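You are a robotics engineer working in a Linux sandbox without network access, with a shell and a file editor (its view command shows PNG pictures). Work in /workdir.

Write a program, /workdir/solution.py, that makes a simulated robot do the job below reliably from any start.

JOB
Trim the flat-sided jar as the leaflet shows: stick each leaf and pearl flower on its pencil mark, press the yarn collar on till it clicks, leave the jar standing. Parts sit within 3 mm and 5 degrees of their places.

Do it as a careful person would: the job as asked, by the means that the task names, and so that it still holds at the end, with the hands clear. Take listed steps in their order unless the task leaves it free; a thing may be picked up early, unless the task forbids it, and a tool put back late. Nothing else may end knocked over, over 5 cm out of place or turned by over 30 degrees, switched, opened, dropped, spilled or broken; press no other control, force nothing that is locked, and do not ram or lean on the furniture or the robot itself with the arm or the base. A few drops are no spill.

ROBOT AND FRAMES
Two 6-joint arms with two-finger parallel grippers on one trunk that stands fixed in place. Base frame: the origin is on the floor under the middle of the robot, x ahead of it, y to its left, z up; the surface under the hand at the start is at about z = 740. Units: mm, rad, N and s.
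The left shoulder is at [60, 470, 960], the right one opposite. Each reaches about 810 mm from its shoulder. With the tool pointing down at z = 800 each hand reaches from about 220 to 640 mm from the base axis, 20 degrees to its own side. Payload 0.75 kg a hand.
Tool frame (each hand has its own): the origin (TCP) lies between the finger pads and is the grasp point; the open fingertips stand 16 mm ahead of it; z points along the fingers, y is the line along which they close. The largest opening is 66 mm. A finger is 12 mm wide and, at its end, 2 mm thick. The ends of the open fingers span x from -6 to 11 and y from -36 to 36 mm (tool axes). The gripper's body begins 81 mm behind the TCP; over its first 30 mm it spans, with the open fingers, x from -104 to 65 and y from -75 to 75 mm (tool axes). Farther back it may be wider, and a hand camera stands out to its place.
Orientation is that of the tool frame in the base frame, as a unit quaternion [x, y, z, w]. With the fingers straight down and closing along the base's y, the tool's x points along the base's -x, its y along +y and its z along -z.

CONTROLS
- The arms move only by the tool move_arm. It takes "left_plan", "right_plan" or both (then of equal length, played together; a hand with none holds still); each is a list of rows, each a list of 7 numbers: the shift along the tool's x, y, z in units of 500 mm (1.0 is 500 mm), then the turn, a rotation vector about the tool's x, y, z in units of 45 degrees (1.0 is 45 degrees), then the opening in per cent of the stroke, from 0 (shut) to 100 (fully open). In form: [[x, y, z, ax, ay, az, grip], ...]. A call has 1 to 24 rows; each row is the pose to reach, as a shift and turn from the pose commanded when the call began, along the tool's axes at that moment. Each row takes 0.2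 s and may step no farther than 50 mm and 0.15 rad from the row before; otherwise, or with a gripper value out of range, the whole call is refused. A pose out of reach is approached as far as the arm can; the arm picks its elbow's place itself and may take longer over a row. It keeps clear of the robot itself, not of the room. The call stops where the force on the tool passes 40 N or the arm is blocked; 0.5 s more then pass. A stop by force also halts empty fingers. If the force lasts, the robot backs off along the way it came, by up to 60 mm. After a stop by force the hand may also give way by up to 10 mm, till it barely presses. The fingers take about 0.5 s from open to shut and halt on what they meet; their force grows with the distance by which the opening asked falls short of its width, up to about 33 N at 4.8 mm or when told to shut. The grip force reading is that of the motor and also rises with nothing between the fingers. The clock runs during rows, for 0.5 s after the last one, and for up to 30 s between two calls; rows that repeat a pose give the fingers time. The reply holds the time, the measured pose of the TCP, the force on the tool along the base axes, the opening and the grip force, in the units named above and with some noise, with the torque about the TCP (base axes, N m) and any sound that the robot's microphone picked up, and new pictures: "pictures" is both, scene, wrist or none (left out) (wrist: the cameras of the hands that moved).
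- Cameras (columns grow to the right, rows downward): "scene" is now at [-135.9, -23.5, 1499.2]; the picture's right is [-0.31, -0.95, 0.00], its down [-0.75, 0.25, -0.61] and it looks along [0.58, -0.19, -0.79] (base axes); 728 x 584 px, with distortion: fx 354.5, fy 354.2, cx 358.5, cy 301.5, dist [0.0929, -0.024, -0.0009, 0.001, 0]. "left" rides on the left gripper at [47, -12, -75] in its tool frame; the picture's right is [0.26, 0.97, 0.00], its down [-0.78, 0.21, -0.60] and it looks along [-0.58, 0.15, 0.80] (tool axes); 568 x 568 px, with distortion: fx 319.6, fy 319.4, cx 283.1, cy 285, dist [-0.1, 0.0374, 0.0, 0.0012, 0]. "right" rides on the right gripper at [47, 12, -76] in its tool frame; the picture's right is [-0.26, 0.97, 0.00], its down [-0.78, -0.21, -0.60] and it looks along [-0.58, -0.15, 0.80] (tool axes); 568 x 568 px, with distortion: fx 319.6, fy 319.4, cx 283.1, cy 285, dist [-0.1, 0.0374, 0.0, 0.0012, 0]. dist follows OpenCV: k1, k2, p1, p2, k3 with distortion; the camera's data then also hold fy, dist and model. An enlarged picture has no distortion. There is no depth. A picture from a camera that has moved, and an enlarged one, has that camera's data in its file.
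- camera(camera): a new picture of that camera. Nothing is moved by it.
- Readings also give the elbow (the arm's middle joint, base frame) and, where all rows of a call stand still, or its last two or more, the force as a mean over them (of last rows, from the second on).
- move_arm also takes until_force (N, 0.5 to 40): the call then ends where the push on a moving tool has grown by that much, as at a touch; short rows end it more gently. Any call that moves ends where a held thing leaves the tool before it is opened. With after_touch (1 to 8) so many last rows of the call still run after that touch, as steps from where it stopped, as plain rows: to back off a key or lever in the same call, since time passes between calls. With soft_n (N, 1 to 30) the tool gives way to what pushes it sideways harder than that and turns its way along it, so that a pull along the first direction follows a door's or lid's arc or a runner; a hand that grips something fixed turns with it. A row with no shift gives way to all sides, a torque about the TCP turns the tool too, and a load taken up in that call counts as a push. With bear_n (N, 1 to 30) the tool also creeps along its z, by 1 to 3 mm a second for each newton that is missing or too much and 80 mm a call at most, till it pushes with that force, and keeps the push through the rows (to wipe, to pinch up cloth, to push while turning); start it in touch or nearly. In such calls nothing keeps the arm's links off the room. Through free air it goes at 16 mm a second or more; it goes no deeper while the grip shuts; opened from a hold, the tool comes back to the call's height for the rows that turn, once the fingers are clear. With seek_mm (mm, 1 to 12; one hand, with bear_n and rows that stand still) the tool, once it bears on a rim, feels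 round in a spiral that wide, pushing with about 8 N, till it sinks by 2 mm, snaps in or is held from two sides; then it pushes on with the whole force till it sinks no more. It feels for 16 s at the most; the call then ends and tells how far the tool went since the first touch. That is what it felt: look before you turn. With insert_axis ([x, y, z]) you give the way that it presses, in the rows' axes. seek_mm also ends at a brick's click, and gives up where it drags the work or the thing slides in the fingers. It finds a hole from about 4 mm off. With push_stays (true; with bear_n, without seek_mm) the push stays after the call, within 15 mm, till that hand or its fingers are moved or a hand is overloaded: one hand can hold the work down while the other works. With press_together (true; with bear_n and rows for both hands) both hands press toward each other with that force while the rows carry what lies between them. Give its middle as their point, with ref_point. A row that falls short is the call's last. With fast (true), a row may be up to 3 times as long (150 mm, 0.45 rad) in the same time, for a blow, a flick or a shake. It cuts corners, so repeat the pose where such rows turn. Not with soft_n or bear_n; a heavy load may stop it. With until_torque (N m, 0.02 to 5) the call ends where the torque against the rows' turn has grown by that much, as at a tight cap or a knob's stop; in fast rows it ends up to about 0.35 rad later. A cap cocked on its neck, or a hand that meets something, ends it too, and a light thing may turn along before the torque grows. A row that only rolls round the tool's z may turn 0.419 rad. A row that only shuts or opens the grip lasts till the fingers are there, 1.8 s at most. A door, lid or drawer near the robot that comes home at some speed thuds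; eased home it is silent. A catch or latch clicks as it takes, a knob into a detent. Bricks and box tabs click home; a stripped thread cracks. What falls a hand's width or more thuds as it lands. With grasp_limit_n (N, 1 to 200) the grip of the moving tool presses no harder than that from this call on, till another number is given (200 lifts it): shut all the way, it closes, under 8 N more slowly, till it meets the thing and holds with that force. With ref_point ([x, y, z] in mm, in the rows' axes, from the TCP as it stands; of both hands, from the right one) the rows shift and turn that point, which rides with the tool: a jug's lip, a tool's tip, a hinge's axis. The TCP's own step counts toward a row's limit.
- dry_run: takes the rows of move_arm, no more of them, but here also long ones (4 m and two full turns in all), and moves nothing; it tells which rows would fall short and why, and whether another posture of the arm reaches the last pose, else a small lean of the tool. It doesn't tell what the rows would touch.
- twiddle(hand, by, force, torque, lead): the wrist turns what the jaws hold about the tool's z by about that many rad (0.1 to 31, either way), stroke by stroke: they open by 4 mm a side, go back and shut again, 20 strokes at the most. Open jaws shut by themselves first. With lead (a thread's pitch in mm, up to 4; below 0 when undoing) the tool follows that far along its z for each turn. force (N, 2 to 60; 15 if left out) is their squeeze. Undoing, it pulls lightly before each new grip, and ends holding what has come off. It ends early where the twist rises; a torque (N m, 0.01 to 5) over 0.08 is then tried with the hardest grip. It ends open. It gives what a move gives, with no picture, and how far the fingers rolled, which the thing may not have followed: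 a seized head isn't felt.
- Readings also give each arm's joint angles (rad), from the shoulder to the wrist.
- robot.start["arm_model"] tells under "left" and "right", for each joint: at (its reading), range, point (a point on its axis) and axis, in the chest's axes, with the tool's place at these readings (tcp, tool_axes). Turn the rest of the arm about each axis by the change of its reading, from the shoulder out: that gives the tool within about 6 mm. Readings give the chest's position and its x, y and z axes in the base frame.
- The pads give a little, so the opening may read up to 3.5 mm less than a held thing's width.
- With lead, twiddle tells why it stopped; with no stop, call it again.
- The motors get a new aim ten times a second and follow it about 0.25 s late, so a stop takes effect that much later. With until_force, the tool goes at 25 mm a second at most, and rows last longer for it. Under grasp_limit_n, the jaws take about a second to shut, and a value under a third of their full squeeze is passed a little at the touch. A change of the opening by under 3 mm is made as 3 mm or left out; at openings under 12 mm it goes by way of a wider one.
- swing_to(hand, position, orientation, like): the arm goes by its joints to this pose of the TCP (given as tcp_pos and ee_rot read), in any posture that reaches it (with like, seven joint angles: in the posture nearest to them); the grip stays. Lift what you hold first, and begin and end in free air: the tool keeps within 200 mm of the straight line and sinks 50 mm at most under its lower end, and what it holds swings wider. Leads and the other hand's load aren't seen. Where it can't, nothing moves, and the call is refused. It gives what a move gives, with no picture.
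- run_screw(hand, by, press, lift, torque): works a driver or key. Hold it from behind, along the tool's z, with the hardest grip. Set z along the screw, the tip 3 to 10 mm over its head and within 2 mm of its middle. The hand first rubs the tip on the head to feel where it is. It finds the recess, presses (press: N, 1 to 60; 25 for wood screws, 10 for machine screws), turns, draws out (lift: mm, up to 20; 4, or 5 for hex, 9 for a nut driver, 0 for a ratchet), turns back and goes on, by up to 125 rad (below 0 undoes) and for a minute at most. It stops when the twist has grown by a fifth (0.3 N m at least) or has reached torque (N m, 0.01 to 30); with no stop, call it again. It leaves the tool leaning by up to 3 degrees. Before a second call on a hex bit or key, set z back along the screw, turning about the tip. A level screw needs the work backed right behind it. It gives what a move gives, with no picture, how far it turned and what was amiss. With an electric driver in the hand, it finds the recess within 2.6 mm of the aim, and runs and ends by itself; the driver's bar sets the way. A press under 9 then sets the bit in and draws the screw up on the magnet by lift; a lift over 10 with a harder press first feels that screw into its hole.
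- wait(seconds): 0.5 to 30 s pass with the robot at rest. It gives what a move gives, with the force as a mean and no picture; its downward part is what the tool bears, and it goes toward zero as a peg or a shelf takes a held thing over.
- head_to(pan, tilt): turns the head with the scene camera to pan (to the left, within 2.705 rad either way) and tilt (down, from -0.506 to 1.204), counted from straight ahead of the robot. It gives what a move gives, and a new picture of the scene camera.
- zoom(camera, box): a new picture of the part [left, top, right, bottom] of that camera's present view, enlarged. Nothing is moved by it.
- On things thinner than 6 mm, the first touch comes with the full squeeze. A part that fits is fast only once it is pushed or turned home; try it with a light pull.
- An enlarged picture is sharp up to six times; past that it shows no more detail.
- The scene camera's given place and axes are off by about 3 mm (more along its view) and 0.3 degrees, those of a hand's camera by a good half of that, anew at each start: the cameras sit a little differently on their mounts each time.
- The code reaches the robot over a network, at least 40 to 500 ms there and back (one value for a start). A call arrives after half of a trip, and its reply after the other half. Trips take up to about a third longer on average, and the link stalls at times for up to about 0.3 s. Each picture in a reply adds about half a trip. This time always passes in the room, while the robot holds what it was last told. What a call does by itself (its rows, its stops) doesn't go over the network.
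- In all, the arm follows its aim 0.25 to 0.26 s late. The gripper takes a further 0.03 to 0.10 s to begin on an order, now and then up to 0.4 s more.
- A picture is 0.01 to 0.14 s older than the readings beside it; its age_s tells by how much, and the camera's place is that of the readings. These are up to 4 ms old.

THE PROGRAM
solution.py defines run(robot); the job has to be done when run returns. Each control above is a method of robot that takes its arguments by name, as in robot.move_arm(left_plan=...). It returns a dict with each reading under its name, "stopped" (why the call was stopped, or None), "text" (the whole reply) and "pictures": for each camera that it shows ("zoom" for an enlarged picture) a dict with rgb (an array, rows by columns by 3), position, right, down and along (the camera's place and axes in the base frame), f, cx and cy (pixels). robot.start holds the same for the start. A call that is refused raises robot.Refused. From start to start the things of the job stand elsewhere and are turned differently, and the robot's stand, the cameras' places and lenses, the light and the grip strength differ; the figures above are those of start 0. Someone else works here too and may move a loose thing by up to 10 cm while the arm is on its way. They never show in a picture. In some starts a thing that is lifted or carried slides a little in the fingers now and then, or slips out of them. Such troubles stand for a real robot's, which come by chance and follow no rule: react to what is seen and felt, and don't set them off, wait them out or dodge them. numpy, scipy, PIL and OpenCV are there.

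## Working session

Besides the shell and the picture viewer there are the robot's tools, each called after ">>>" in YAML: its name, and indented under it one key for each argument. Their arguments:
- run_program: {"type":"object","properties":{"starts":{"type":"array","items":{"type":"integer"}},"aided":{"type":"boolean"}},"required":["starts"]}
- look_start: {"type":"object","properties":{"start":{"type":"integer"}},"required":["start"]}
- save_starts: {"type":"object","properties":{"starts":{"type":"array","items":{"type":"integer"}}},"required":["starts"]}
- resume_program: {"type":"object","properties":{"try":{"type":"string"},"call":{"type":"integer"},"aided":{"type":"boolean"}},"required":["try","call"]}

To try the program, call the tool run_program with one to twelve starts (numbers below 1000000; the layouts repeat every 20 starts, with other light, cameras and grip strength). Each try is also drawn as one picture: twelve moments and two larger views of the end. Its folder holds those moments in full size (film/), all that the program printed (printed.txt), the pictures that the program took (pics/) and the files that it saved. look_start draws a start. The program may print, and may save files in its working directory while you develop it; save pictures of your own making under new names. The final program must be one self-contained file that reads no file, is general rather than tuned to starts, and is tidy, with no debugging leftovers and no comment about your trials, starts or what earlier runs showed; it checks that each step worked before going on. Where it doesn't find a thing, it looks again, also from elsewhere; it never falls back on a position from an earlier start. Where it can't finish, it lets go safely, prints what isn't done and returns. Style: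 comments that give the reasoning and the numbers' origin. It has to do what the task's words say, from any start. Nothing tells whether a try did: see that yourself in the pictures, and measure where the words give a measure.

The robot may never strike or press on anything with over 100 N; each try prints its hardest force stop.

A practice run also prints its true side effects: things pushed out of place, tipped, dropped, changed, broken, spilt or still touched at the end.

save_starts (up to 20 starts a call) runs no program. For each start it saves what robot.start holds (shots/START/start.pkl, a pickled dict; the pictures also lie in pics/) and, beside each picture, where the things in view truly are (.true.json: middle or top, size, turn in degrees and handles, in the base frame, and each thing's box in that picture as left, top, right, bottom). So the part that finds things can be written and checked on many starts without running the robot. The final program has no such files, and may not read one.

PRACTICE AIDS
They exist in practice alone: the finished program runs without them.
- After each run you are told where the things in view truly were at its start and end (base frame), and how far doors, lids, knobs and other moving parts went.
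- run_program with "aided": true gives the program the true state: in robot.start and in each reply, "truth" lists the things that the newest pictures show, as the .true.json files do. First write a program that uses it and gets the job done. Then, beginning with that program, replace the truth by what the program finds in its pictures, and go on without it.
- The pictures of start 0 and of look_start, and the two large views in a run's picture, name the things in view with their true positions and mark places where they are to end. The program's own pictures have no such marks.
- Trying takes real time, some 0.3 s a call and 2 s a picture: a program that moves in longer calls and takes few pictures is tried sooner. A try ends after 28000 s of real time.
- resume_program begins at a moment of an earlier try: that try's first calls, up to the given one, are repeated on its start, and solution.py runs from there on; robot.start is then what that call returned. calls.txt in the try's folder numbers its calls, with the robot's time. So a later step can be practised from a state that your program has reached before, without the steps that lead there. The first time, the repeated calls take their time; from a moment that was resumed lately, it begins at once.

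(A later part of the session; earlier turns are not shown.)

```bash
cd /workdir && cat src/c_sight.py src/d_arm.py
```

```text
def ramp(x, low, high):
    return np.clip((x - low) / (high - low), 0, 1)


def likeness(kind, tints):
    blue, green, light = np.moveaxis(tints, -1, 0)
    if kind == BLUE:
        return ramp(blue, 0.1, 0.3)
    if kind == NAVY:
        return ramp(blue, 0.1, 0.35) * ramp(green - 0.25 * blue, 0.15, 0.0)
    if kind == WOOD:
        return ramp(blue, -0.2, -0.35) * ramp(green, 0.5, 0.3)
    return ramp(abs(blue), 0.4, 0.25) * ramp(green, -0.25, -0.12) * ramp(light, 3.9, 4.2)


def contrast(kind, inner, outer):
    """How strongly two sides differ where the inner one has the thing's colour. Shadows count less than hues."""
    return np.sqrt((inner - outer) ** 2 @ np.float32([1, 0.5, 0.4])) * likeness(kind, inner)


def edges_in(picture, shape, T):
    """A shape's edge points in the base frame, their outward normals across the line of sight, kinds and errors."""
    eye = picture.T[:3, 3]
    rows = shape.edges(apply(inv(T), eye))
    points = apply(T, rows[:, :3])
    normals = np.cross(rows[:, 3:6] @ T[:3, :3].T, eye - points)
    return points, normals / np.linalg.norm(normals, axis=1)[:, None], rows[:, 6], rows[:, 7], rows[:, 8] > 0


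def search(picture, shape, guesses, reach):
    """Slides each guessed pose level over the picture by up to `reach`: the best (score, pose) at each good place."""
    middle = apply(guesses[0], shape.middle)
    plane = inv(picture.T) @ shift(*middle)
    cell, m = shape.cell, int(reach / shape.cell)
    outlines = []
    for T in guesses:
        points, normals, kinds, _, _ = edges_in(picture, shape, T)
        a, b = (on_plane(plane, apply(inv(picture.T), p))[:, :2] for p in (points, points + 0.1 * normals))
        ways = np.round(np.arctan2(*(b - a).T[::-1]) * 8 / np.pi) % 16
        outlines.append(np.round(np.c_[a / cell, ways, kinds]).astype(int)[kinds != LINE])
    n = m + min(max(abs(o[:, :2]).max() for o in outlines), 150) + 2
    X, Y = np.meshgrid(*[np.arange(-n, n + 1.0)] * 2)
    uv = picture.project(middle + np.dstack([X, Y, 0 * X]) * cell)
    flat, clear = sample(picture.tints(middle, 0.5 * cell), uv), picture.shows(uv).astype(np.float32)
    maps = {}
    for way, kind in {tuple(row) for o in outlines for row in o[:, 2:]}:
        step = 1.6 * np.array([np.cos(way * np.pi / 8), np.sin(way * np.pi / 8)])
        inner, outer = (sample(flat, np.dstack([X, Y]) + n + side * step) for side in (-1, 1))
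        strength = contrast(kind, inner, outer)
        maps[way, kind] = np.where(clear, strength / (strength + 0.3), 0.15)
    scores = np.array([sum(maps[way, kind][n + y - m:n + y + m + 1, n + x - m:n + x + m + 1]
                           for x, y, way, kind in o if max(abs(x), abs(y)) <= n - m) / len(o) + np.zeros((2 * m + 1,) * 2)
                       for o in outlines])
    best, apart = scores.max(0), 2 * int(0.5 * shape.radius / cell) + 1
    peaks = np.argwhere((best == cv2.dilate(best, np.ones((apart, apart)))) & (best > 0.2))
    return sorted(((best[y, x], shift((x - m) * cell, (y - m) * cell, 0) @ guesses[scores[:, y, x].argmax()])
                   for y, x in peaks), key=lambda found: -found[0])


def measure(picture, shape, T, width):
    """Looks `width` mm to both sides of each edge point for the true edge, or pencil line, in the picture."""
    points, normals, kinds, spreads, face = edges_in(picture, shape, T)
    offsets, found, visible = np.zeros(len(points)), np.zeros(len(points), bool), np.zeros(len(points), bool)
    for kind, fine in set(zip(kinds, face)):
        if fine and width > 4.5:
            continue
        rows = np.flatnonzero((kinds == kind) & (face == fine))
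        side = max(0.7 if fine else 0.35 * width, 0.4, 1.5 * picture.grain(T[:3, 3]))
        t = np.linspace(-1, 1, 41) * (min(width, 2.5) if fine else width)
        uv = [picture.project(points[rows, None] + (t + s)[:, None] * normals[rows, None]) for s in (-side, 0, side)]
        inner, on, outer = (sample(picture.tints(T[:3, 3], 0.15 if kind == LINE else 0.4 * side), u) for u in uv)
        if kind == LINE:
            strength = np.minimum(inner, outer)[..., 2] - on[..., 2]
        else:
            strength = contrast(kind, inner, outer)
        shown = picture.shows(uv[0]) & picture.shows(uv[2])
        strength = gaussian_filter1d(strength * shown, 1.5, axis=1)
        j = (strength * (1 - 0.3 * (t / t[-1]) ** 2)).argmax(1)
        top = strength[np.arange(len(rows)), j, None]
        weights = np.maximum(strength - 0.6 * top, 0) * (abs(t - t[j, None]) < 1.2 * side) + 1e-9
        offsets[rows] = weights @ t / weights.sum(1)
        visible[rows] = shown[:, 14:27].all(1)
        found[rows] = visible[rows] & (top[:, 0] > (0.05 if kind == LINE else 0.1)) & (j > 0) & (j < 40)
    return points, normals, kinds, spreads, face, offsets, found, visible


def petal_turn(picture, T):
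    """By how many degrees a flower's pearls are turned from its x axis: they are lighter than the gaps between."""
    points = np.array([ring(r, 4, 60) for r in (3.5, 4.5, 5.5)])
    uv = picture.project(apply(T, points))
    light, shown = sample(picture.tints(T[:3, 3], 0.3), uv)[..., 2], picture.shows(uv)
    light = (light - gaussian_filter1d(light, 5, mode='wrap')) * shown
    wave = (light * np.exp(5j * np.arctan2(points[..., 1], points[..., 0]))).sum() / max(shown.sum(), 1)
    return np.degrees(np.angle(wave)) / 5, abs(wave)


class Fit:
    """The pose near a guess at which a shape's edges lie on those in the pictures.

    `spread` says how far the guess may be off: a shift of the shape's middle and a turn about it, in base axes.
    """

    def __init__(self, pictures, shape, guess, spread, widths=(4, 2.5, 1.5, 1, 0.7)):
        self.shape, self.T = shape, guess
        spread, swell = np.r_[spread, 0.5 * shape.spread], 0.0
        for width in shape.cell * np.array(widths):
            points, normals, kinds, errors, face, offsets, found, visible = (
                np.concatenate(part) for part in zip(*[measure(p, shape, self.T, width) for p in pictures]))
            before, middle = self.T, apply(self.T, shape.middle)
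            H = np.c_[normals, np.cross(points - middle, normals), kinds != LINE]
            gone = np.r_[gap(guess @ shift(*shape.middle), before @ shift(*shape.middle)), 0]
            errors = np.maximum(errors, np.where(face, 0.35, 0.25) * (width - shape.cell))
            x = np.r_[np.zeros(6), swell]
            for scale in (6, 4, 3, 2, 2, 2):
                weights = found / errors ** 2 / (1 + ((offsets - H @ x) / (scale * errors)) ** 2) ** 2 / 3
                information, pull = H.T @ (weights[:, None] * H), H.T @ (weights * offsets)
                x = np.linalg.solve(information + np.diag(spread ** -2), pull - gone / spread ** 2)
            swell = x[6]
            self.T = shift(*x[:3]) @ about(before, middle, turn(x[3:6]))
        hits = found & (abs(offsets - H @ x) < 2 * errors + 0.1)
        self.share, self.face = (hits[rows].sum() / max(visible[rows].sum(), 20) for rows in (~face, face))
        self.face_shown = visible[face].sum() >= 20
        self.swell = swell
        loose = np.r_[50, 50, 50, 0.5, 0.5, 0.5, spread[6]] ** -2
        self.covariance = np.linalg.inv(information + np.diag(loose))[:6, :6]
        self.pearls = 1.0
        if shape in PARTS:
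            ray = self.T[:3, 3] - pictures[-1].T[:3, 3]
            self.covariance[:3, :3] += np.outer(ray, ray) * 0.05 ** 2
        if shape is FLOWER:
            angle, self.pearls = petal_turn(pictures[-1], self.T)
            self.T = self.T @ pose(rot_z(angle))
            self.covariance[5] = self.covariance[:, 5] = 0
            self.covariance[5, 5] = 0.02 ** 2

    @property
    def good(self):
        if self.face_shown:
            return self.face > 0.55 and self.share > 0.45
        return self.share > 0.7 and self.pearls > 0.015


def about(T, point, R):
    """The pose T turned by R about a point."""
    return shift(*point) @ pose(R) @ shift(*-point) @ T


def spun(T, shape, angles):
    return [about(T, apply(T, shape.middle), rot_z(angle)) for angle in angles]


def unsure(picture, shape, guesses):
    """More guesses, for a camera that may be rolled by 8 degrees and 15 mm nearer or farther than it is thought."""
    middle = apply(guesses[0], shape.middle)
    ray = (middle - picture.T[:3, 3]) / norm(middle - picture.T[:3, 3])
    return [shift(*ray * depth) @ about(T, middle, turn(ray * np.radians(roll)))
            for T in guesses for depth in (0, -13, 13) for roll in (0, -4, 4, -8, 8)]


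def scan(picture, shape, guesses, middle, half, tile):
    """Searches a rectangle tile by tile, since a thing's outline changes with the direction it is seen from."""
    found = []
    xs, ys = (m + (np.arange(n) - (n - 1) / 2) * 2 * h / n
              for m, h in zip(middle, half) for n in [int(np.ceil(2 * h / tile))])
    for x in xs:
        for y in ys:
            there = [shift(*np.r_[(x, y) - apply(T, shape.middle)[:2], 0]) @ T for T in guesses]
            if picture.inside(picture.project(apply(there[0], shape.middle)), -tile / 2 / picture.grain(there[0][:3, 3])):
                found += search(picture, shape, there, 0.55 * tile)
    distinct = []
    for score, T in sorted(found, key=lambda found: -found[0]):
        if all(norm(apply(T, shape.middle) - apply(other, shape.middle)) > 0.7 * shape.radius for _, other in distinct):
            distinct.append((score, T))
    return distinct


def recognise(picture, shape, expected, spread, reach, others=()):
    """The fit of a shape that is within about `spread` (shift and turn) and at most `reach` of a pose; or None."""
    loose = 2 * spread + [2, 2, 0, 0, 0, 0.1]
    big = isinstance(shape, Jar)
    if big and reach < 25:
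        fit = Fit([picture], shape, expected, loose)
        if fit.good:
            return fit
    angles = np.arange(-90, 90, 7.5)
    guesses = spun(expected, shape, [0] if shape is FLOWER else angles[abs(angles) < 8 + 170 * spread[5]])
    if big and norm(spread[3:5]) > 0.025:
        guesses = unsure(picture, shape, [expected])
    found = [T for _, T in search(picture, shape, guesses, reach) if all(norm(gap(T, other)[:2]) > 7 for other in others)]
    for T in found[:3]:
        fit = Fit([picture], shape, T, loose, (6, 4, 2.5, 1.5, 1, 0.7) if big else (4, 2.5, 1.5, 1, 0.7))
        if fit.good:
            return fit
    return None


JOINTS = [0, 1, 3, 4, 5, 6]
LAG = np.array([[-4.5, -27, -12, -4, -6, -4], [4.5, -5, 4, 4, 4, 4]]) * 1e-3
RUN_IN = np.array([-12, -10, -15, -15, 10, -15]) * 1e-3
BODY = np.array([(-104, 15, -100), (-104, -15, -100), (0, 75, -60), (0, -75, -60)])
DRIFT = np.array([-0.9, 0, 0])
GIVE = np.array([0, 1 / 265, 1 / 227, 0, 0, 0])


class Trouble(Exception):
    """A step didn't work out."""


class Rest:
    """A spell in which a thing lies still: the first idea of its middle's pose, and how unsure its x, y, z (mm) and
    heading (rad) are."""

    def __init__(self, prior, spread):
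        self.prior, self.spread = prior, np.array(spread, float)


class Thing:
    def __init__(self, shape, T, spread):
        self.shape = shape
        self.put(T, spread)

    def put(self, T, spread):
        self.T, self.rest = T, Rest(T @ shift(*self.shape.middle), spread)


class Arm:
    def __init__(self, robot, name):
        self.robot, self.name = robot, name
        start = robot.start
        model = start['arm_model'][name]
        chest = np.array([0, 0, start['chest position'][2]])
        self.zero = np.array(model['at'])[JOINTS]
        self.limits = np.array(model['range'])[JOINTS]
        self.axes = np.array(model['axis'])[JOINTS]
        self.axes /= np.linalg.norm(self.axes, axis=1)[:, None]
        self.points = np.array(model['point'])[JOINTS] + chest
        self.home = pose(Rotation.from_matrix(np.array(model['tool_axes']).T).as_matrix(), model['tcp'] + chest)
        self.offsets = np.zeros(6)
        self.bias = np.array([1, -5, -4, 3, -1, 1]) * 1e-3
        self.habit = np.zeros(2)
        self.held, self.heard, self.parked = None, '', False
        self.read(start)
        self.aim, self.in_step = self.q + LAG.mean(0), False
        self.grip = 100.0
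        self.lens = Picture(start['pictures'][name])
        self.cast = self.lens.grey_cast()
        self.mount = self.given_mount = inv(self.fk(self.q)[0]) @ self.lens.T
        self.tilt = np.zeros(3)
        self.rests, self.sights, self.covariance = {}, [], None

    def fk(self, q):
        R, t = np.eye(3), np.zeros(3)
        axes, points = np.empty((6, 3)), np.empty((6, 3))
        for i, (axis, point) in enumerate(zip(self.axes, self.points)):
            axes[i], points[i] = R @ axis, R @ point + t
            R = R @ turn(axis * (q[i] - self.zero[i]))
            t = points[i] - R @ point
        T = pose(R, t) @ self.home
        return T, np.vstack([np.cross(axes, T[:3, 3] - points).T, axes.T])

    def ik(self, T, q):
        """Joint readings near q at which the tool truly is at T, or None."""
        q = q + self.offsets
        weight = np.r_[1, 1, 1, 300, 300, 300]
        for _ in range(40):
            now, J = self.fk(q)
            e, J = gap(now, T) * weight, J * weight[:, None]
            if abs(e).max() < 0.01:
                q = q - self.offsets
                return q if (q > self.limits[:, 0] + 0.03).all() and (q < self.limits[:, 1] - 0.03).all() else None
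            step = np.linalg.solve(J.T @ J + np.eye(6), J.T @ e)
            q = q + step * min(1, 0.4 / max(abs(step).max(), 1e-9))
        return None

    def posture(self, T):
        """The joints for the pose T with the elbow up and the wrist bent down, or None."""
        d = T[:3, 3] - 200 * T[:3, 2] - self.points[1]
        reach = norm(d)
        if reach > 598:
            return None
        bend = np.arccos(reach / 606)
        mirror = self.axes[0, 2]
        q = np.array([mirror * np.arctan2(d[1], d[0]), 1.385 - bend - np.arcsin(d[2] / reach), 2 * bend + 0.195, 0, 0, 0])
        wrist = Rotation.from_matrix(self.fk(q)[0][:3, :3].T @ T[:3, :3])
        q[3:] = wrist.as_euler('ZYZ') * [mirror, 1, mirror]
        q = self.ik(T, q)
        if q is None or q[4] < 0.3 or (apply(self.fk(q)[0], BODY) < [196, np.inf, 836]).all(1).any():
            return None
        return q

    def agree(self, q, said):
        """The joints near q that put the tool at the pose that was read: it has more digits than they have."""
        T, J = self.fk(q)
        weight = np.r_[10, 10, 10, 1500, 1500, 1500]
        return q + np.linalg.lstsq(np.vstack([J * weight[:, None], 1000 * np.eye(6)]),
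                                   np.r_[gap(T, said) * weight, np.zeros(6)], rcond=None)[0]

    def read(self, reply):
        self.reply = reply
        said = pose(Rotation.from_quat(reply[self.name + '_ee_rot']).as_matrix(), reply[self.name + '_tcp_pos'])
        self.q = self.agree(np.array(reply[self.name + '_joint angles'])[JOINTS], said)
        self.opening = reply[self.name + '_grip_width']
        self.force = np.array(reply[self.name + '_ft_force'])
        self.heard += str(reply.get('heard') or '')

    @property
    def tool(self):
        return self.fk(self.q + self.offsets)[0]

    def camera_at(self, q):
        return self.fk(q + self.offsets)[0] @ self.mount @ pose(turn(self.tilt))

    def look(self, box=None):
        if box is None:
            picture = Picture(self.robot.camera(camera=self.name)['pictures'][self.name], self.cast)
        else:
            picture = Picture(self.robot.zoom(camera=self.name, box=box)['pictures']['zoom'], self.cast)
        self.q = picture.q = self.agree(self.q, picture.T @ inv(self.given_mount))
        picture.T = self.camera_at(self.q)
        picture.clear = between_fingers(picture, self.mount, self.opening)
        return picture

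    def look_at(self, points, margin):
        """An enlarged picture that holds the points with so many mm around them."""
        self.lens.T = self.camera_at(self.q)
        return self.look(self.lens.box(points, margin))

    def send(self, aims, **options):
        """Moves through joint aims. Rows count from the last command, so that is what is kept track of."""
        path = [self.aim]
        for aim in aims:
            step = gap(self.fk(path[-1])[0], self.fk(aim)[0])
            n = int(max(norm(step[:3]) / 45, norm(step[3:]) / 0.135)) + 1
            path += list(np.linspace(path[-1], aim, n + 1)[1:])
        for first in range(1, len(path), 24):
            back, rows = inv(self.fk(self.aim)[0]), []
            for self.aim in path[first:first + 24]:
                step = back @ self.fk(self.aim)[0]
                rows.append([*map(float, np.r_[step[:3, 3] / 500, rotvec(step[:3, :3]) / (np.pi / 4)]), self.grip])
            self.read(self.robot.move_arm(**{self.name + '_plan': rows}, **options))
            if self.reply['stopped'] or 'out of reach' in self.reply['text']:
                self.aim, self.in_step = self.q + LAG.mean(0), False
                raise Trouble(f"the {self.name} arm fell short: {self.reply['stopped'] or 'out of reach'}")

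    def solve(self, poses, q):
        qs = [q]
        for T in poses:
            q = self.ik(T, q)
            if q is None:
                return None
            qs.append(q)
        return np.array(qs)

    def postures(self, poses):
        """The joints for these poses, or None unless the tool can go through them without the wrist unwinding."""
        qs = []
        for T in poses:
            q = self.posture(T)
            if q is None or (abs(q[[3, 5]]) > 2.85).any() or (qs and abs(q - qs[-1]).max() > 1.3):
                return None
            qs.append(q)
        return np.array(qs)

    def bearing(self, q, force):
        """How far the aims must lie beyond q for the tool to push down with this force (below 0: to bear a load)."""
        return -force * self.fk(q)[1][2] / 1000 * GIVE

    def follow(self, qs, load=0.0):
        if qs is None:
            raise Trouble(f"the way leads out of the {self.name} arm's reach")
        lag, aims = np.clip(self.aim - self.q, *LAG), []
        for step, q in zip(np.diff(qs, axis=0), qs[1:]):
            lag = np.where(step > 4e-4, LAG[1], np.where(step < -4e-4, LAG[0], lag))
            aims.append(q + lag + self.bearing(q, -load))
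        self.send(aims)

    def move(self, T, step=20, load=0.0):
        """In a straight line to T."""
        start = self.tool
        d = gap(start, T)
        n = int(max(norm(d[:3]) / step, norm(d[3:]) / 0.09)) + 1
        self.follow(self.solve([between(start, T, (i + 1) / n) for i in range(n)], self.q), load)

    def travel(self, T, over):
        """Through free air to T: up to the height `over`, across and down. The wrist turns by its joints."""
        goal = self.posture(T)
        if goal is None:
            raise Trouble(f"a pose is out of the {self.name} arm's reach")
        a, b = self.tool[:3, 3], T[:3, 3]
        if norm(a[:2] - b[:2]) < 25:
            over = 0
        corners = np.array([[*a, 0], [*a[:2], max(a[2], over), 0], [*b[:2], max(b[2], over), 1], [*b, 1]])
        qs = [self.q]
        for first, last in zip(corners, corners[1:]):
            n = int(np.ceil(max(norm((last - first)[:3]) / 35, (last - first)[3] * abs(goal - self.q).max() / 0.1)))
            for point in np.linspace(first, last, n + 1)[1:]:
                seed = self.q + (goal - self.q) * point[3]
                q = self.ik(pose(self.fk(seed + self.offsets)[0][:3, :3], point[:3]), seed)
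                qs.append(seed if q is None else q)
        self.parked = False
        self.follow(np.array(qs))
        if not self.in_step:
            self.swing(T)

    def settle(self, T):
        """Moves to T in straight lines, aiming off by what the readings miss it by; tells how far off it ends."""
        aim = raised(T, 2.5)
        for _ in range(5):
            self.move(aim, step=12)
            miss = gap(T, self.tool)[:3]
            dbg('  settle', miss, self.force)
            if norm(miss) < 2 or norm(self.force) > 14:
                break
            aim = shift(*-0.6 * miss) @ aim
        return norm(miss)

    def approach(self, T, within=1.0):
        """Comes down on T so that every joint arrives from the same side, again while the readings miss it.
        Gives the pose that the tool has come to, and whether it rests on something short of T."""
        q = self.ik(shift(*-DRIFT) @ T, self.q)
        if q is None:
            raise Trouble(f"a pose is out of the {self.name} arm's reach")
        J = self.fk(q + self.offsets)[1]
        up = np.linalg.solve(J, [0, 0, 7, 0, 0, 0])
        for attempt in range(4):
            aim = q + self.bias
            before = aim + 2 * up + RUN_IN - 0.7 * (LAG[1] - LAG[0]) * (RUN_IN < 0)
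            lift = [self.aim + 2 * up] if self.tool[2, 3] < T[2, 3] + 8 else [(self.aim + before) / 2]
            self.send(lift + [before, before, aim + 2 * up + RUN_IN / 2, aim + 2 * up, aim + up, aim + up / 3, aim])
            reached = shift(*DRIFT) @ self.tool
            miss = gap(T, reached)
            dbg('   approach', miss[:3], np.degrees(miss[3:]), np.round(self.bias * 1e3, 1), self.force)
            blocked = miss[2] > 1.8 and self.force[2] > 6
            if not blocked:
                self.bias -= 0.4 * np.linalg.solve(J, np.clip(miss, -2.5, 2.5) * [1, 1, 1, 0, 0, 1])
            if max(norm(miss[:2]), abs(miss[2])) < within * (1 + 0.2 * attempt) or (blocked and attempt):
                break
        return reached, blocked

    def push(self, force, rows):
        """Presses straight down from where the tool rests, eases off again, and tells how hard it pressed."""
        aim, more = self.aim.copy(), self.bearing(self.q, force)
        self.send([aim + more / 2] + [aim + more] * rows)
        pressed, T = self.force[2], self.tool
        self.send([aim + more / 2, aim])
        return pressed, T

    def swing(self, T):
        q = self.posture(T)
        T = self.fk(q)[0]
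        self.read(self.robot.swing_to(hand=self.name, position=T[:3, 3].tolist(),
                                      orientation=Rotation.from_matrix(T[:3, :3]).as_quat().tolist(),
                                      like=np.insert(q, 2, 0).tolist()))
        self.aim, self.in_step = q, True

    def jaws(self, opening, force=200):
        self.grip = float(np.clip(opening / 0.655, 0, 100))
        self.send([self.aim] * 2, grasp_limit_n=force)

    def outward(self, point):
        """The direction from the shoulder to the point, in degrees."""
        return np.degrees(np.arctan2(*(point - self.points[1])[1::-1]))

    def view(self, point, distance, lean, side=0, roll=0):
        """The tool's pose from which the camera sees the point just over the fingertips."""
        R = rot_z(self.outward(point) + side) @ rot_y(-lean) @ rot_z(roll) @ DOWN
        return pose(R, point - R @ [47 - 0.25 * distance, 0, distance - 75])

    def park(self):
        if not self.parked:
            self.travel(pose(DOWN, [300, np.sign(self.points[1, 1]) * 470, 1000]), 930)
            self.parked = True

    def find_mount(self):
        views = []
        for opening in (20, 66):
            self.jaws(opening)
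            views.append((self.look([134, 70, 434, 370]), self.opening))
        mount, share = fit_mount(views, self.given_mount)
        dbg('mount', (inv(self.given_mount) @ mount)[:3, 3], share)
        if share > 0.6:
            self.mount = mount
        return share > 0.6

    def landmark(self, rest):
        x = self.rests[rest]
        return pose(turn([0, 0, x[3]]) @ rest.prior[:3, :3], rest.prior[:3, 3] + x[:3])

    def sensitivity(self, rest, q, point):
        """How a sight of a landmark at this point changes with all the unknowns, and the covariance of the play."""
        tool, J = self.fk(q + self.offsets)
        camera = self.camera_at(q)
        H = np.zeros((6, 9 + 4 * len(self.rests)))
        H[:, :6] = np.vstack([J[:3] - skew(point - tool[:3, 3]) @ J[3:], J[3:]])
        H[:, 6:9] = np.vstack([-skew(point - camera[:3, 3]) @ camera[:3, :3], camera[:3, :3]])
        H[[0, 1, 2, 5], 9 + 4 * list(self.rests).index(rest) + np.arange(4)] = -1
        return H, H[:, :6] @ H[:, :6].T * 1e-6 + np.diag([0.04] * 3 + [1e-6] * 3)

    def calibrate(self):
        spread = np.concatenate([[0.03] * 6, [0.006] * 3, *[rest.spread for rest in self.rests]])
        for first in (True, False, False):
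            x = np.concatenate([self.offsets, self.tilt, *self.rests.values()])
            rows, misses = [np.diag(1 / spread)], [x / spread]
            for rest, q, relative, covariance in self.sights:
                seen = self.camera_at(q) @ relative
                H, play = self.sensitivity(rest, q, seen[:3, 3])
                whiten = np.linalg.inv(np.linalg.cholesky(covariance + play))
                miss = whiten @ gap(self.landmark(rest), seen)
                trust = 1 if first else 1 / np.sqrt(1 + miss @ miss / 30)
                rows.append(trust * whiten @ H)
                misses.append(trust * miss)
            A = np.vstack(rows)
            self.covariance = np.linalg.inv(A.T @ A)
            x = x - self.covariance @ A.T @ np.concatenate(misses)
            self.offsets, self.tilt = x[:6], x[6:9]
            self.rests = dict(zip(self.rests, x[9:].reshape(-1, 4)))

    def expect(self, thing, q):
        """The pose of the thing's middle as it should be met in the posture q, and the covariance of that."""
        if thing.rest not in self.rests:
            self.rests[thing.rest] = np.zeros(4)
            self.calibrate()
        middle = self.landmark(thing.rest)
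        H, play = self.sensitivity(thing.rest, q, middle[:3, 3])
        return middle, H @ self.covariance @ H.T + play

    def doubt(self, thing, T):
        """By about how many mm the tool would miss the thing when sent to T."""
        q = self.posture(T)
        return np.sqrt(np.trace(self.expect(thing, self.q if q is None else q)[1][:3, :3]))

    def see(self, thing, picture=None, others=()):
        """Looks for the thing near where it should be; if it is there, its pose and the calibration are brought up
        to date."""
        shape, centre = thing.shape, shift(*thing.shape.middle)
        middle, doubt = self.expect(thing, self.q)
        spread = np.sqrt(np.diag(doubt))
        expected, reach = middle @ inv(centre), min(3 * norm(spread[:3]) + 6, 50)
        picture = picture or self.look_at(apply(expected, shape.cloud), 0.6 * reach)
        fit = recognise(picture, shape, expected, spread, reach, others)
        if fit is None:
            dbg('  see', shape.kind, 'NOT FOUND', self.robot.n, expected[:3, 3], spread[:3])
            return None
        miss = gap(middle, fit.T @ centre)
        surprise = miss @ np.linalg.solve(doubt + fit.covariance, miss)
        dbg('  see', shape.kind, self.robot.n, 'miss', miss * [1, 1, 1, 57, 57, 57], 'sd', spread[:3], f'chi {surprise:.0f} share {fit.share:.2f} face {fit.face:.2f} swell {fit.swell:.2f} pearls {fit.pearls:.2f}')
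        if norm(miss[3:5]) > 0.07 + 4 * norm(spread[3:5]):
            return None
        if surprise > 35:
            moved = shift(*miss[:2], 0) @ about(expected, middle[:3, 3], turn([0, 0, miss[5]]))
            thing.put(moved, (15, 15, thing.rest.spread[2], 0.3))
            self.expect(thing, self.q)
        self.sights.append((thing.rest, picture.q, inv(picture.T) @ fit.T @ centre, fit.covariance))
        self.locate(thing)
        picture.T = self.camera_at(picture.q)
        return fit

    def locate(self, thing):
        """Brings the calibration up to date, and the thing's pose. The newest sight, which must be of this thing,
        also tells of the play that the arm has in its present posture."""
        self.calibrate()
        _, q, relative, covariance = self.sights[-1]
        middle = self.landmark(thing.rest)
        play = self.sensitivity(thing.rest, q, middle[:3, 3])[1]
        local = play @ np.linalg.solve(play + covariance, gap(middle, self.camera_at(q) @ relative))
        thing.T = pose(turn([0, 0, local[5]]) @ middle[:3, :3], middle[:3, 3] + local[:3]) @ shift(*-thing.shape.middle)
```

```bash
cd /workdir && cat src/e_plan.py src/f_scene.py
```

```text
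TIP = np.array([3.5, 0, 16])
PAD = np.array([2.7, 0, 6])
HAND = np.array([(x, y, z) for xs, w, z in (((-104, 65), 75, -81), ((-6, 11), 36, 16)) for x in xs for y in (-w, w)])


def neck_grip(lean, around=0):
    """The tool in the jar's frame: `lean` degrees off the jar's axis, `around` degrees from the marked side."""
    R = rot_y(around) @ rot_x(lean - 90) @ np.array([[0, -1.0, 0], [-1, 0, 0], [0, 0, -1]])
    a = np.radians(lean)
    return pose(R, np.array([0, 115.5 + 6 * np.sin(a) + 10 * np.cos(a), -25]) - R @ PAD)


def top_grip(height, turned=0, lean=0):
    """The tool in a part's frame: from above, with the fingertips' lower corner at this height."""
    R = rot_z(turned) @ rot_y(lean) @ DOWN
    return pose(R, np.array([0, 0, height + 5.2 * abs(R[2, 0])]) - R @ TIP)


def raised(T, height):
    return shift(0, 0, height) @ T


def backed(T):
    """The tool drawn back along its fingers till they are clear of the jar's neck."""
    return T @ shift(0, 0, -45)


def hovering(T, shape=None):
    """The tool so far above and behind its place that the camera sees that place past the fingertips, or past
    the collar in them."""
    return raised(T, 50) @ shift(-25, 0, 0) if shape is COLLAR else raised(T, 42) @ shift(-10, 0, 0)


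def flipped(J):
    return J @ shift(0, 0, -50) @ pose(rot_y(180))


def is_upright(J):
    return J[2, 1] > 0.9


def upper_side(J):
    """By how many degrees a lying jar's upper side is round from the marked one."""
    return np.degrees(np.arctan2(J[2, 0], J[2, 2]))


def rising(J, n=15):
    """Poses that tip a lying jar up over the edge of its foot."""
    edge = np.r_[apply(J, [0, 0, -25])[:2], TABLE]
    axis = np.cross(J[:3, 1], [0, 0, 1])
    return [about(J, edge, turn(axis * f * np.pi / 2)) for f in np.linspace(0, 1, n + 1)]


def on_its_back(J):
    return J @ shift(0, 0, -50) @ pose(rot_x(-90)) @ shift(0, 0, 50)


def gliding(J, to, angle, n=None):
    """Poses that take a standing jar's axis to a place while it turns by an angle."""
    neck = apply(J, NECK)
    way = np.r_[to[:2] - neck[:2], 0]
    n = n or int(max(norm(way) / 15, abs(angle) / 6)) + 1
    return [shift(*way * f) @ about(J, neck, rot_z(angle * f)) for f in np.linspace(0, 1, n + 1)]


def outline(left, right, low, high):
    """Points round a rectangle."""
    return along(np.array([(left, low, 0), (right, low, 0), (right, high, 0), (left, high, 0)], float), 44, 0, 0)[:, :3]


FOOT = outline(-38, 38, -50, 0)[:, [0, 2, 1]]
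BED = outline(-40, 40, -50, 135)


class Table:
    """What is known to be table, and what lies on it."""

    def __init__(self, picture, boards, leaflet, disproved):
        self.boards, self.leaflet, self.things, self.disproved = boards, leaflet, [], disproved
        corners = np.vstack([apply(B, BOARD.cloud) for B in boards])
        xs, ys = corners[:, 0].min() - 4 - np.arange(0, 200, 4), np.linspace(*[B[1, 3] for B in boards], 40)
        grid = np.stack(np.meshgrid(xs, ys, [TABLE]), -1)[:, :, 0]
        light = sample(picture.tints(corners[0], 1), picture.project(grid))[..., 2]
        edge = np.median(abs(light[:, 3:] - light[:, :-3]), 0) > 0.1
        if edge.any():
            corners = np.vstack([corners, grid[[0, -1], edge.argmax()]])
        self.rim = ConvexHull(corners[:, :2]).equations

    def within(self, points):
        return -(points[..., :2] @ self.rim[:, :2].T + self.rim[:, 2]).max(-1)

    def off_boards(self, points):
        """The distance to the nearest board, below 0 over one."""
        points = np.concatenate([points[..., :2], 0 * points[..., :1]], -1)
        return np.min([(abs(apply(inv(B), points)[..., :2]) - [100, 120]).max(-1) for B in self.boards], 0)

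    def off_leaflet(self, points):
        """The distance to the space behind the leaflet's face, which leans back by 143 mm over its 265."""
        x, y, z = np.moveaxis(apply(inv(self.leaflet), points), -1, 0)
        return np.max([0.47 * z - 0.88 * x, abs(y) - 210, z - 265], 0)

    def off_things(self, points, but=None):
        return np.min([np.linalg.norm(points[..., :2] - thing.T[:2, 3], axis=-1) - thing.shape.radius
                       for thing in self.things if thing is not but] + [np.full(points.shape[:-1], 999.0)], 0)

    def room(self, points):
        return np.minimum(self.off_boards(points), self.off_things(points))

    def places(self, step):
        """A grid over the table."""
        grid = np.stack(np.meshgrid(np.arange(200, 750, step), np.arange(-650, 650, step), [0.0]), -1).reshape(-1, 3)
        return grid[self.within(grid) > 0]


def tipping(arm, J, leans=(70, 80, 60)):
    """The grip and the joints' way for tipping up a jar that lies at J, with the run-in at both ends; or None."""
    for lean, aside in [(lean, aside) for lean in leans for aside in (0, -12, 12, -22, 22, -33, 33)]:
        grip = neck_grip(lean, upper_side(J) + aside)
        path = [T @ grip for T in rising(J, 3)]
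        if arm.postures([backed(path[0]), *path, backed(path[-1])]) is not None:
            return grip
    return None


def beyond_reach(arms, J, places=np.zeros(3)):
    """By how much the farthest mark of a lying jar, shifted by each of `places`, is too far for its arm."""
    marks = apply(J, [mark[:3, 3] for mark in MARKS]) + places[..., None, :]
    shoulders = np.array([arms[part is FLOWER].points[1] for part in PARTS])
    return np.linalg.norm((marks - shoulders)[..., :2], axis=-1).max(-1) - 592


def choose_bed(table, arms):
    """Where to lay the jar down: with the most to spare to the boards, the table's rim and the arms' reach."""
    places, options = table.places(6), []
    for yaw in range(10, 71, 5):
        J = lying(0, 0, yaw)
        spots = places[beyond_reach(arms, J, places) < 0]
        bed = spots[:, None] + apply(J, BED)
        spare = np.min([table.room(bed).min(1), table.within(bed[:, BED[:, 1] < 100]).min(1),
                        -beyond_reach(arms, J, spots),
                        605 - np.linalg.norm((spots + apply(J, NECK) - arms[1].points[1])[:, :2], axis=1)], 0)
        options += [(min(s, 25) - 0.03 * x - 0.05 * abs(yaw - 40), x, y, yaw) for s, (x, y, _) in zip(spare, spots) if s > 2]
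    for _, x, y, yaw in sorted(options, reverse=True):
        if all(tipping(arms[1], lying(x + d, y + d, yaw), [70]) is not None for d in (-10, 0, 8)):
            return lying(x, y, yaw)
    raise Trouble('there is no room to lay the jar down')


def choose_meeting(table, arms, J):
    """Where to stand the jar for the collar: both arms must reach it from straight above."""
    places = table.places(6)
    reach = np.max([np.linalg.norm((places - arm.points[1])[:, :2], axis=1) for arm in arms], 0)
    foot = places[:, None] + apply(J, FOOT) - apply(J, NECK)
    spare = np.min([table.room(foot).min(1), table.within(foot).min(1), 580 - reach], 0)
    if spare.max() < 2:
        raise Trouble('there is no room to stand the jar where both arms reach it')
    return places[spare.argmax()]


def carrying(arm, J, to, angle):
    """The grip on a standing jar and the way round in which the arm can carry and turn it; or None."""
    for lean in (0, 15, 30, 45) if is_upright(J) else (80, 70, 60):
        options = []
        for way in (angle, angle - np.copysign(360, angle))[:1 + (abs(angle) > 90)]:
            for around in range(0, 360, 20) if is_upright(J) else upper_side(J) + np.arange(-30, 31, 15):
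                grip = neck_grip(lean, around)
                path = [T @ grip for T in gliding(J, to, way, int(abs(way) / 45) + 2)]
                qs = arm.postures([backed(path[0]), *path, backed(path[-1])])
                if qs is not None:
                    options.append((abs(qs[:, 5]).max() + abs(qs[:, 3]).max() + abs(way) / 100, around, way))
        if options:
            _, around, way = min(options)
            return neck_grip(lean, around), way
    return None


def choose_grip(arm, table, shape, here, there, height, turns=(0, 180)):
    """The part's frame (of those that look alike) and the grip on it that suit both taking it and putting it down."""
    for lean in (0, 15, -15, 30, -30):
        options = []
        for turned in turns:
            grip = top_grip(height, turned, lean)
            for P in [here @ pose(rot_z(a)) for a in range(0, 360, shape.period)]:
                ends = [arm.postures([T @ grip, hovering(T @ grip, held)]) for T, held in ((P, None), (there, shape))]
                if ends[0] is not None and ends[1] is not None:
                    spare = min(table.off_leaflet(apply(T @ grip, HAND)).min() for T in (P, there))
                    if spare > 12:
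                        options.append((abs(ends[0][0, 5]) + abs(ends[1][0, 5]) + 40 / spare, P, grip))
        if options:
            return min(options, key=lambda option: option[0])[1:]
    raise Trouble(f'the {arm.name} arm cannot reach a part or its place')


class Scene:
    """The head's camera, which finds things to about 8 mm while both arms are parked."""

    def __init__(self, robot, pan):
        self.robot = robot
        self.whole = Picture(robot.head_to(pan=pan, tilt=0.95)['pictures']['scene'])
        self.whole.cast = self.whole.grey_cast()

    def look_at(self, points, margin):
        reply = self.robot.zoom(camera='scene', box=self.whole.box(points, margin))
        return Picture(reply['pictures']['zoom'], self.whole.cast)

    def find_boards(self):
        guesses = [pose(rot_z(angle), (0, 0, TABLE)) for angle in range(0, 180, 8)]
        fits = [Fit([self.whole], BOARD, T, [20, 20, 2, 0.003, 0.003, 0.2])
                for _, T in scan(self.whole, BOARD, guesses, (450, 0), (170, 525), 350)[:4]]
        boards = [fit.T for fit in fits if fit.share > 0.65][:2]
        if len(boards) < 2:
            raise Trouble('the two boards are not to be seen')
        return sorted(boards, key=lambda B: -B[1, 3])

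    def find_leaflet(self):
        guesses = [pose(rot_z(angle), (0, 0, TABLE)) for angle in range(-28, 29, 4)]
        for _, T in scan(self.whole, LEAFLET, guesses, (720, 0), (150, 350), 100)[:3]:
            fit = Fit([self.whole], LEAFLET, T, [20, 20, 2, 0.003, 0.02, 0.2], (5, 3, 2, 1.5, 1))
            if fit.share > 0.6:
                return fit.T
        raise Trouble('the leaflet is not to be seen')

    def find_jar(self, shape, last):
        """The jar's pose, standing or lying, and whether it is known which of its wide sides has the marks."""
        on_side = pose(rot_y(90), (25, 0, -12))
        kinds = [[standing(0, 0, yaw) for yaw in range(0, 180, 15)],
                 [lying(0, 0, yaw) for yaw in range(0, 360, 12)],
                 [lying(0, 0, yaw) @ on_side for yaw in range(0, 360, 12)]]
        if last is not None and not is_upright(last):
            kinds[:2] = kinds[1::-1]
        spread = [20, 20, 3, 0.005, 0.005, 0.2]
        for guesses in kinds:
            for _, T in scan(self.whole, shape, guesses, (450, 0), (190, 330), 110)[:3]:
                rough = Fit([self.whole], shape, T, spread, (5, 3, 2, 2))
                if rough.share < 0.55:
                    continue
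                picture = self.look_at(apply(rough.T, shape.cloud), 25)
                fits = [Fit([picture], shape, J, spread) for J in (rough.T, flipped(rough.T))]
                dbg('  jar?', rough.T[:3, 3], [(round(f.share, 2), round(f.face, 2), f.face_shown) for f in fits])
                fits.sort(key=lambda fit: (fit.good, fit.face_shown, -fit.T[1, 2]))
                if fits[1].good:
                    found = fits[1].T
                    level = min((J for T in guesses for J in (T, flipped(T))), key=lambda J: norm(gap(J, found)[3:]))
                    J = pose(turn([0, 0, gap(level, found)[5]]) @ level[:3, :3], [*found[:2, 3], level[2, 3]])
                    return J, fits[0].face_shown or fits[1].face_shown
        raise Trouble('the jar is not to be seen')

    def find_loose(self, table, jar, wanted):
        """Looks on the boards first, then round them, till as many loose things as are wanted are on the table."""
        steps = [(0, 0), (80, 100), (80, -100), (-80, 100), (-80, -100)]
        for middle in [B[:2, 3] + step for step in steps for B in table.boards]:
            if len(table.things) < sum(wanted.values()):
                find_loose(self.look_at([*middle, TABLE + 25], 160), middle, 180, table, jar, wanted)


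def collar_poses():
    """The collar lying flat, or leaning on a board's edge, which tilts it by about 40 degrees."""
    return [shift(0, 0, TABLE + 20)] + [pose(rot_z(a) @ rot_y(40), (0, 0, TABLE + 22)) for a in range(0, 360, 30)]


def resting(T, eye, table, jar):
    """Moves a pose along the line of sight to what the thing can lie on: with the doubt about its height."""
    def at(height):
        return shift(*(T[:3, 3] - eye) * (height - T[2, 3]) / (T[2, 3] - eye[2])) @ T

    u, v, _ = apply(inv(jar.T), at(TABLE + 50)[:3, 3])
    if jar.T[2, 2] > 0.9 and abs(u) < 36 and 0 < v < 110:
        return at(TABLE + 50), 2
    if table.off_boards(at(TABLE + 18)[:3, 3]) < 0:
        return at(TABLE + 26), 6
    return at(TABLE), 2


def find_loose(picture, middle, half, table, jar, wanted):
    """Adds what a picture shows in a square round `middle` to the table's things, up to the numbers wanted."""
    kinds = [(COLLAR, collar_poses(), 0.25), (LEAF, spun(shift(0, 0, TABLE + 25), LEAF, range(0, 180, 12)), 0.4),
             (FLOWER, [shift(0, 0, TABLE + 25)], 0.22)]
    if jar.T[2, 2] < 0.9:
        picture.hide(apply(jar.T, jar.shape.cloud))
    for k, T in jar.shape.stuck.items():
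        picture.hide(apply(jar.T @ T, PARTS[k].cloud * 1.25))
    for shape, guesses, least in kinds:
        missing = wanted.get(shape, 0) - sum(thing.shape is shape for thing in table.things)
        for thing in table.things:
            picture.hide(apply(thing.T, thing.shape.cloud * 1.15))
        slack = 0.2 if shape is COLLAR else 0.003
        for score, T in scan(picture, shape, guesses, middle, (half, half), 120)[:30] if missing else []:
            if score < least or not missing:
                break
            fit = Fit([picture], shape, T, [3, 3, 2, slack, slack, 0.2])
            T, height = (fit.T, 6) if shape is COLLAR else resting(fit.T, picture.T[:3, 3], table, jar)
            dbg('  loose?', shape.kind, T[:3, 3], f'{score:.2f} {fit.share:.2f} {fit.pearls:.2f}') if fit.good else 0
            if (fit.good and fit.pearls > 0.035 and table.within(T[:3, 3]) > -130 and table.off_leaflet(T[:3, 3]) > 5
                    and table.off_things(T[:3, 3]) > 0 and all(norm(T[:2, 3] - place[:2]) > 12 for place in table.disproved)):
                table.things.append(Thing(shape, T, (6, 6, height, 1.0 if shape is FLOWER else 0.1)))
                missing -= 1
```

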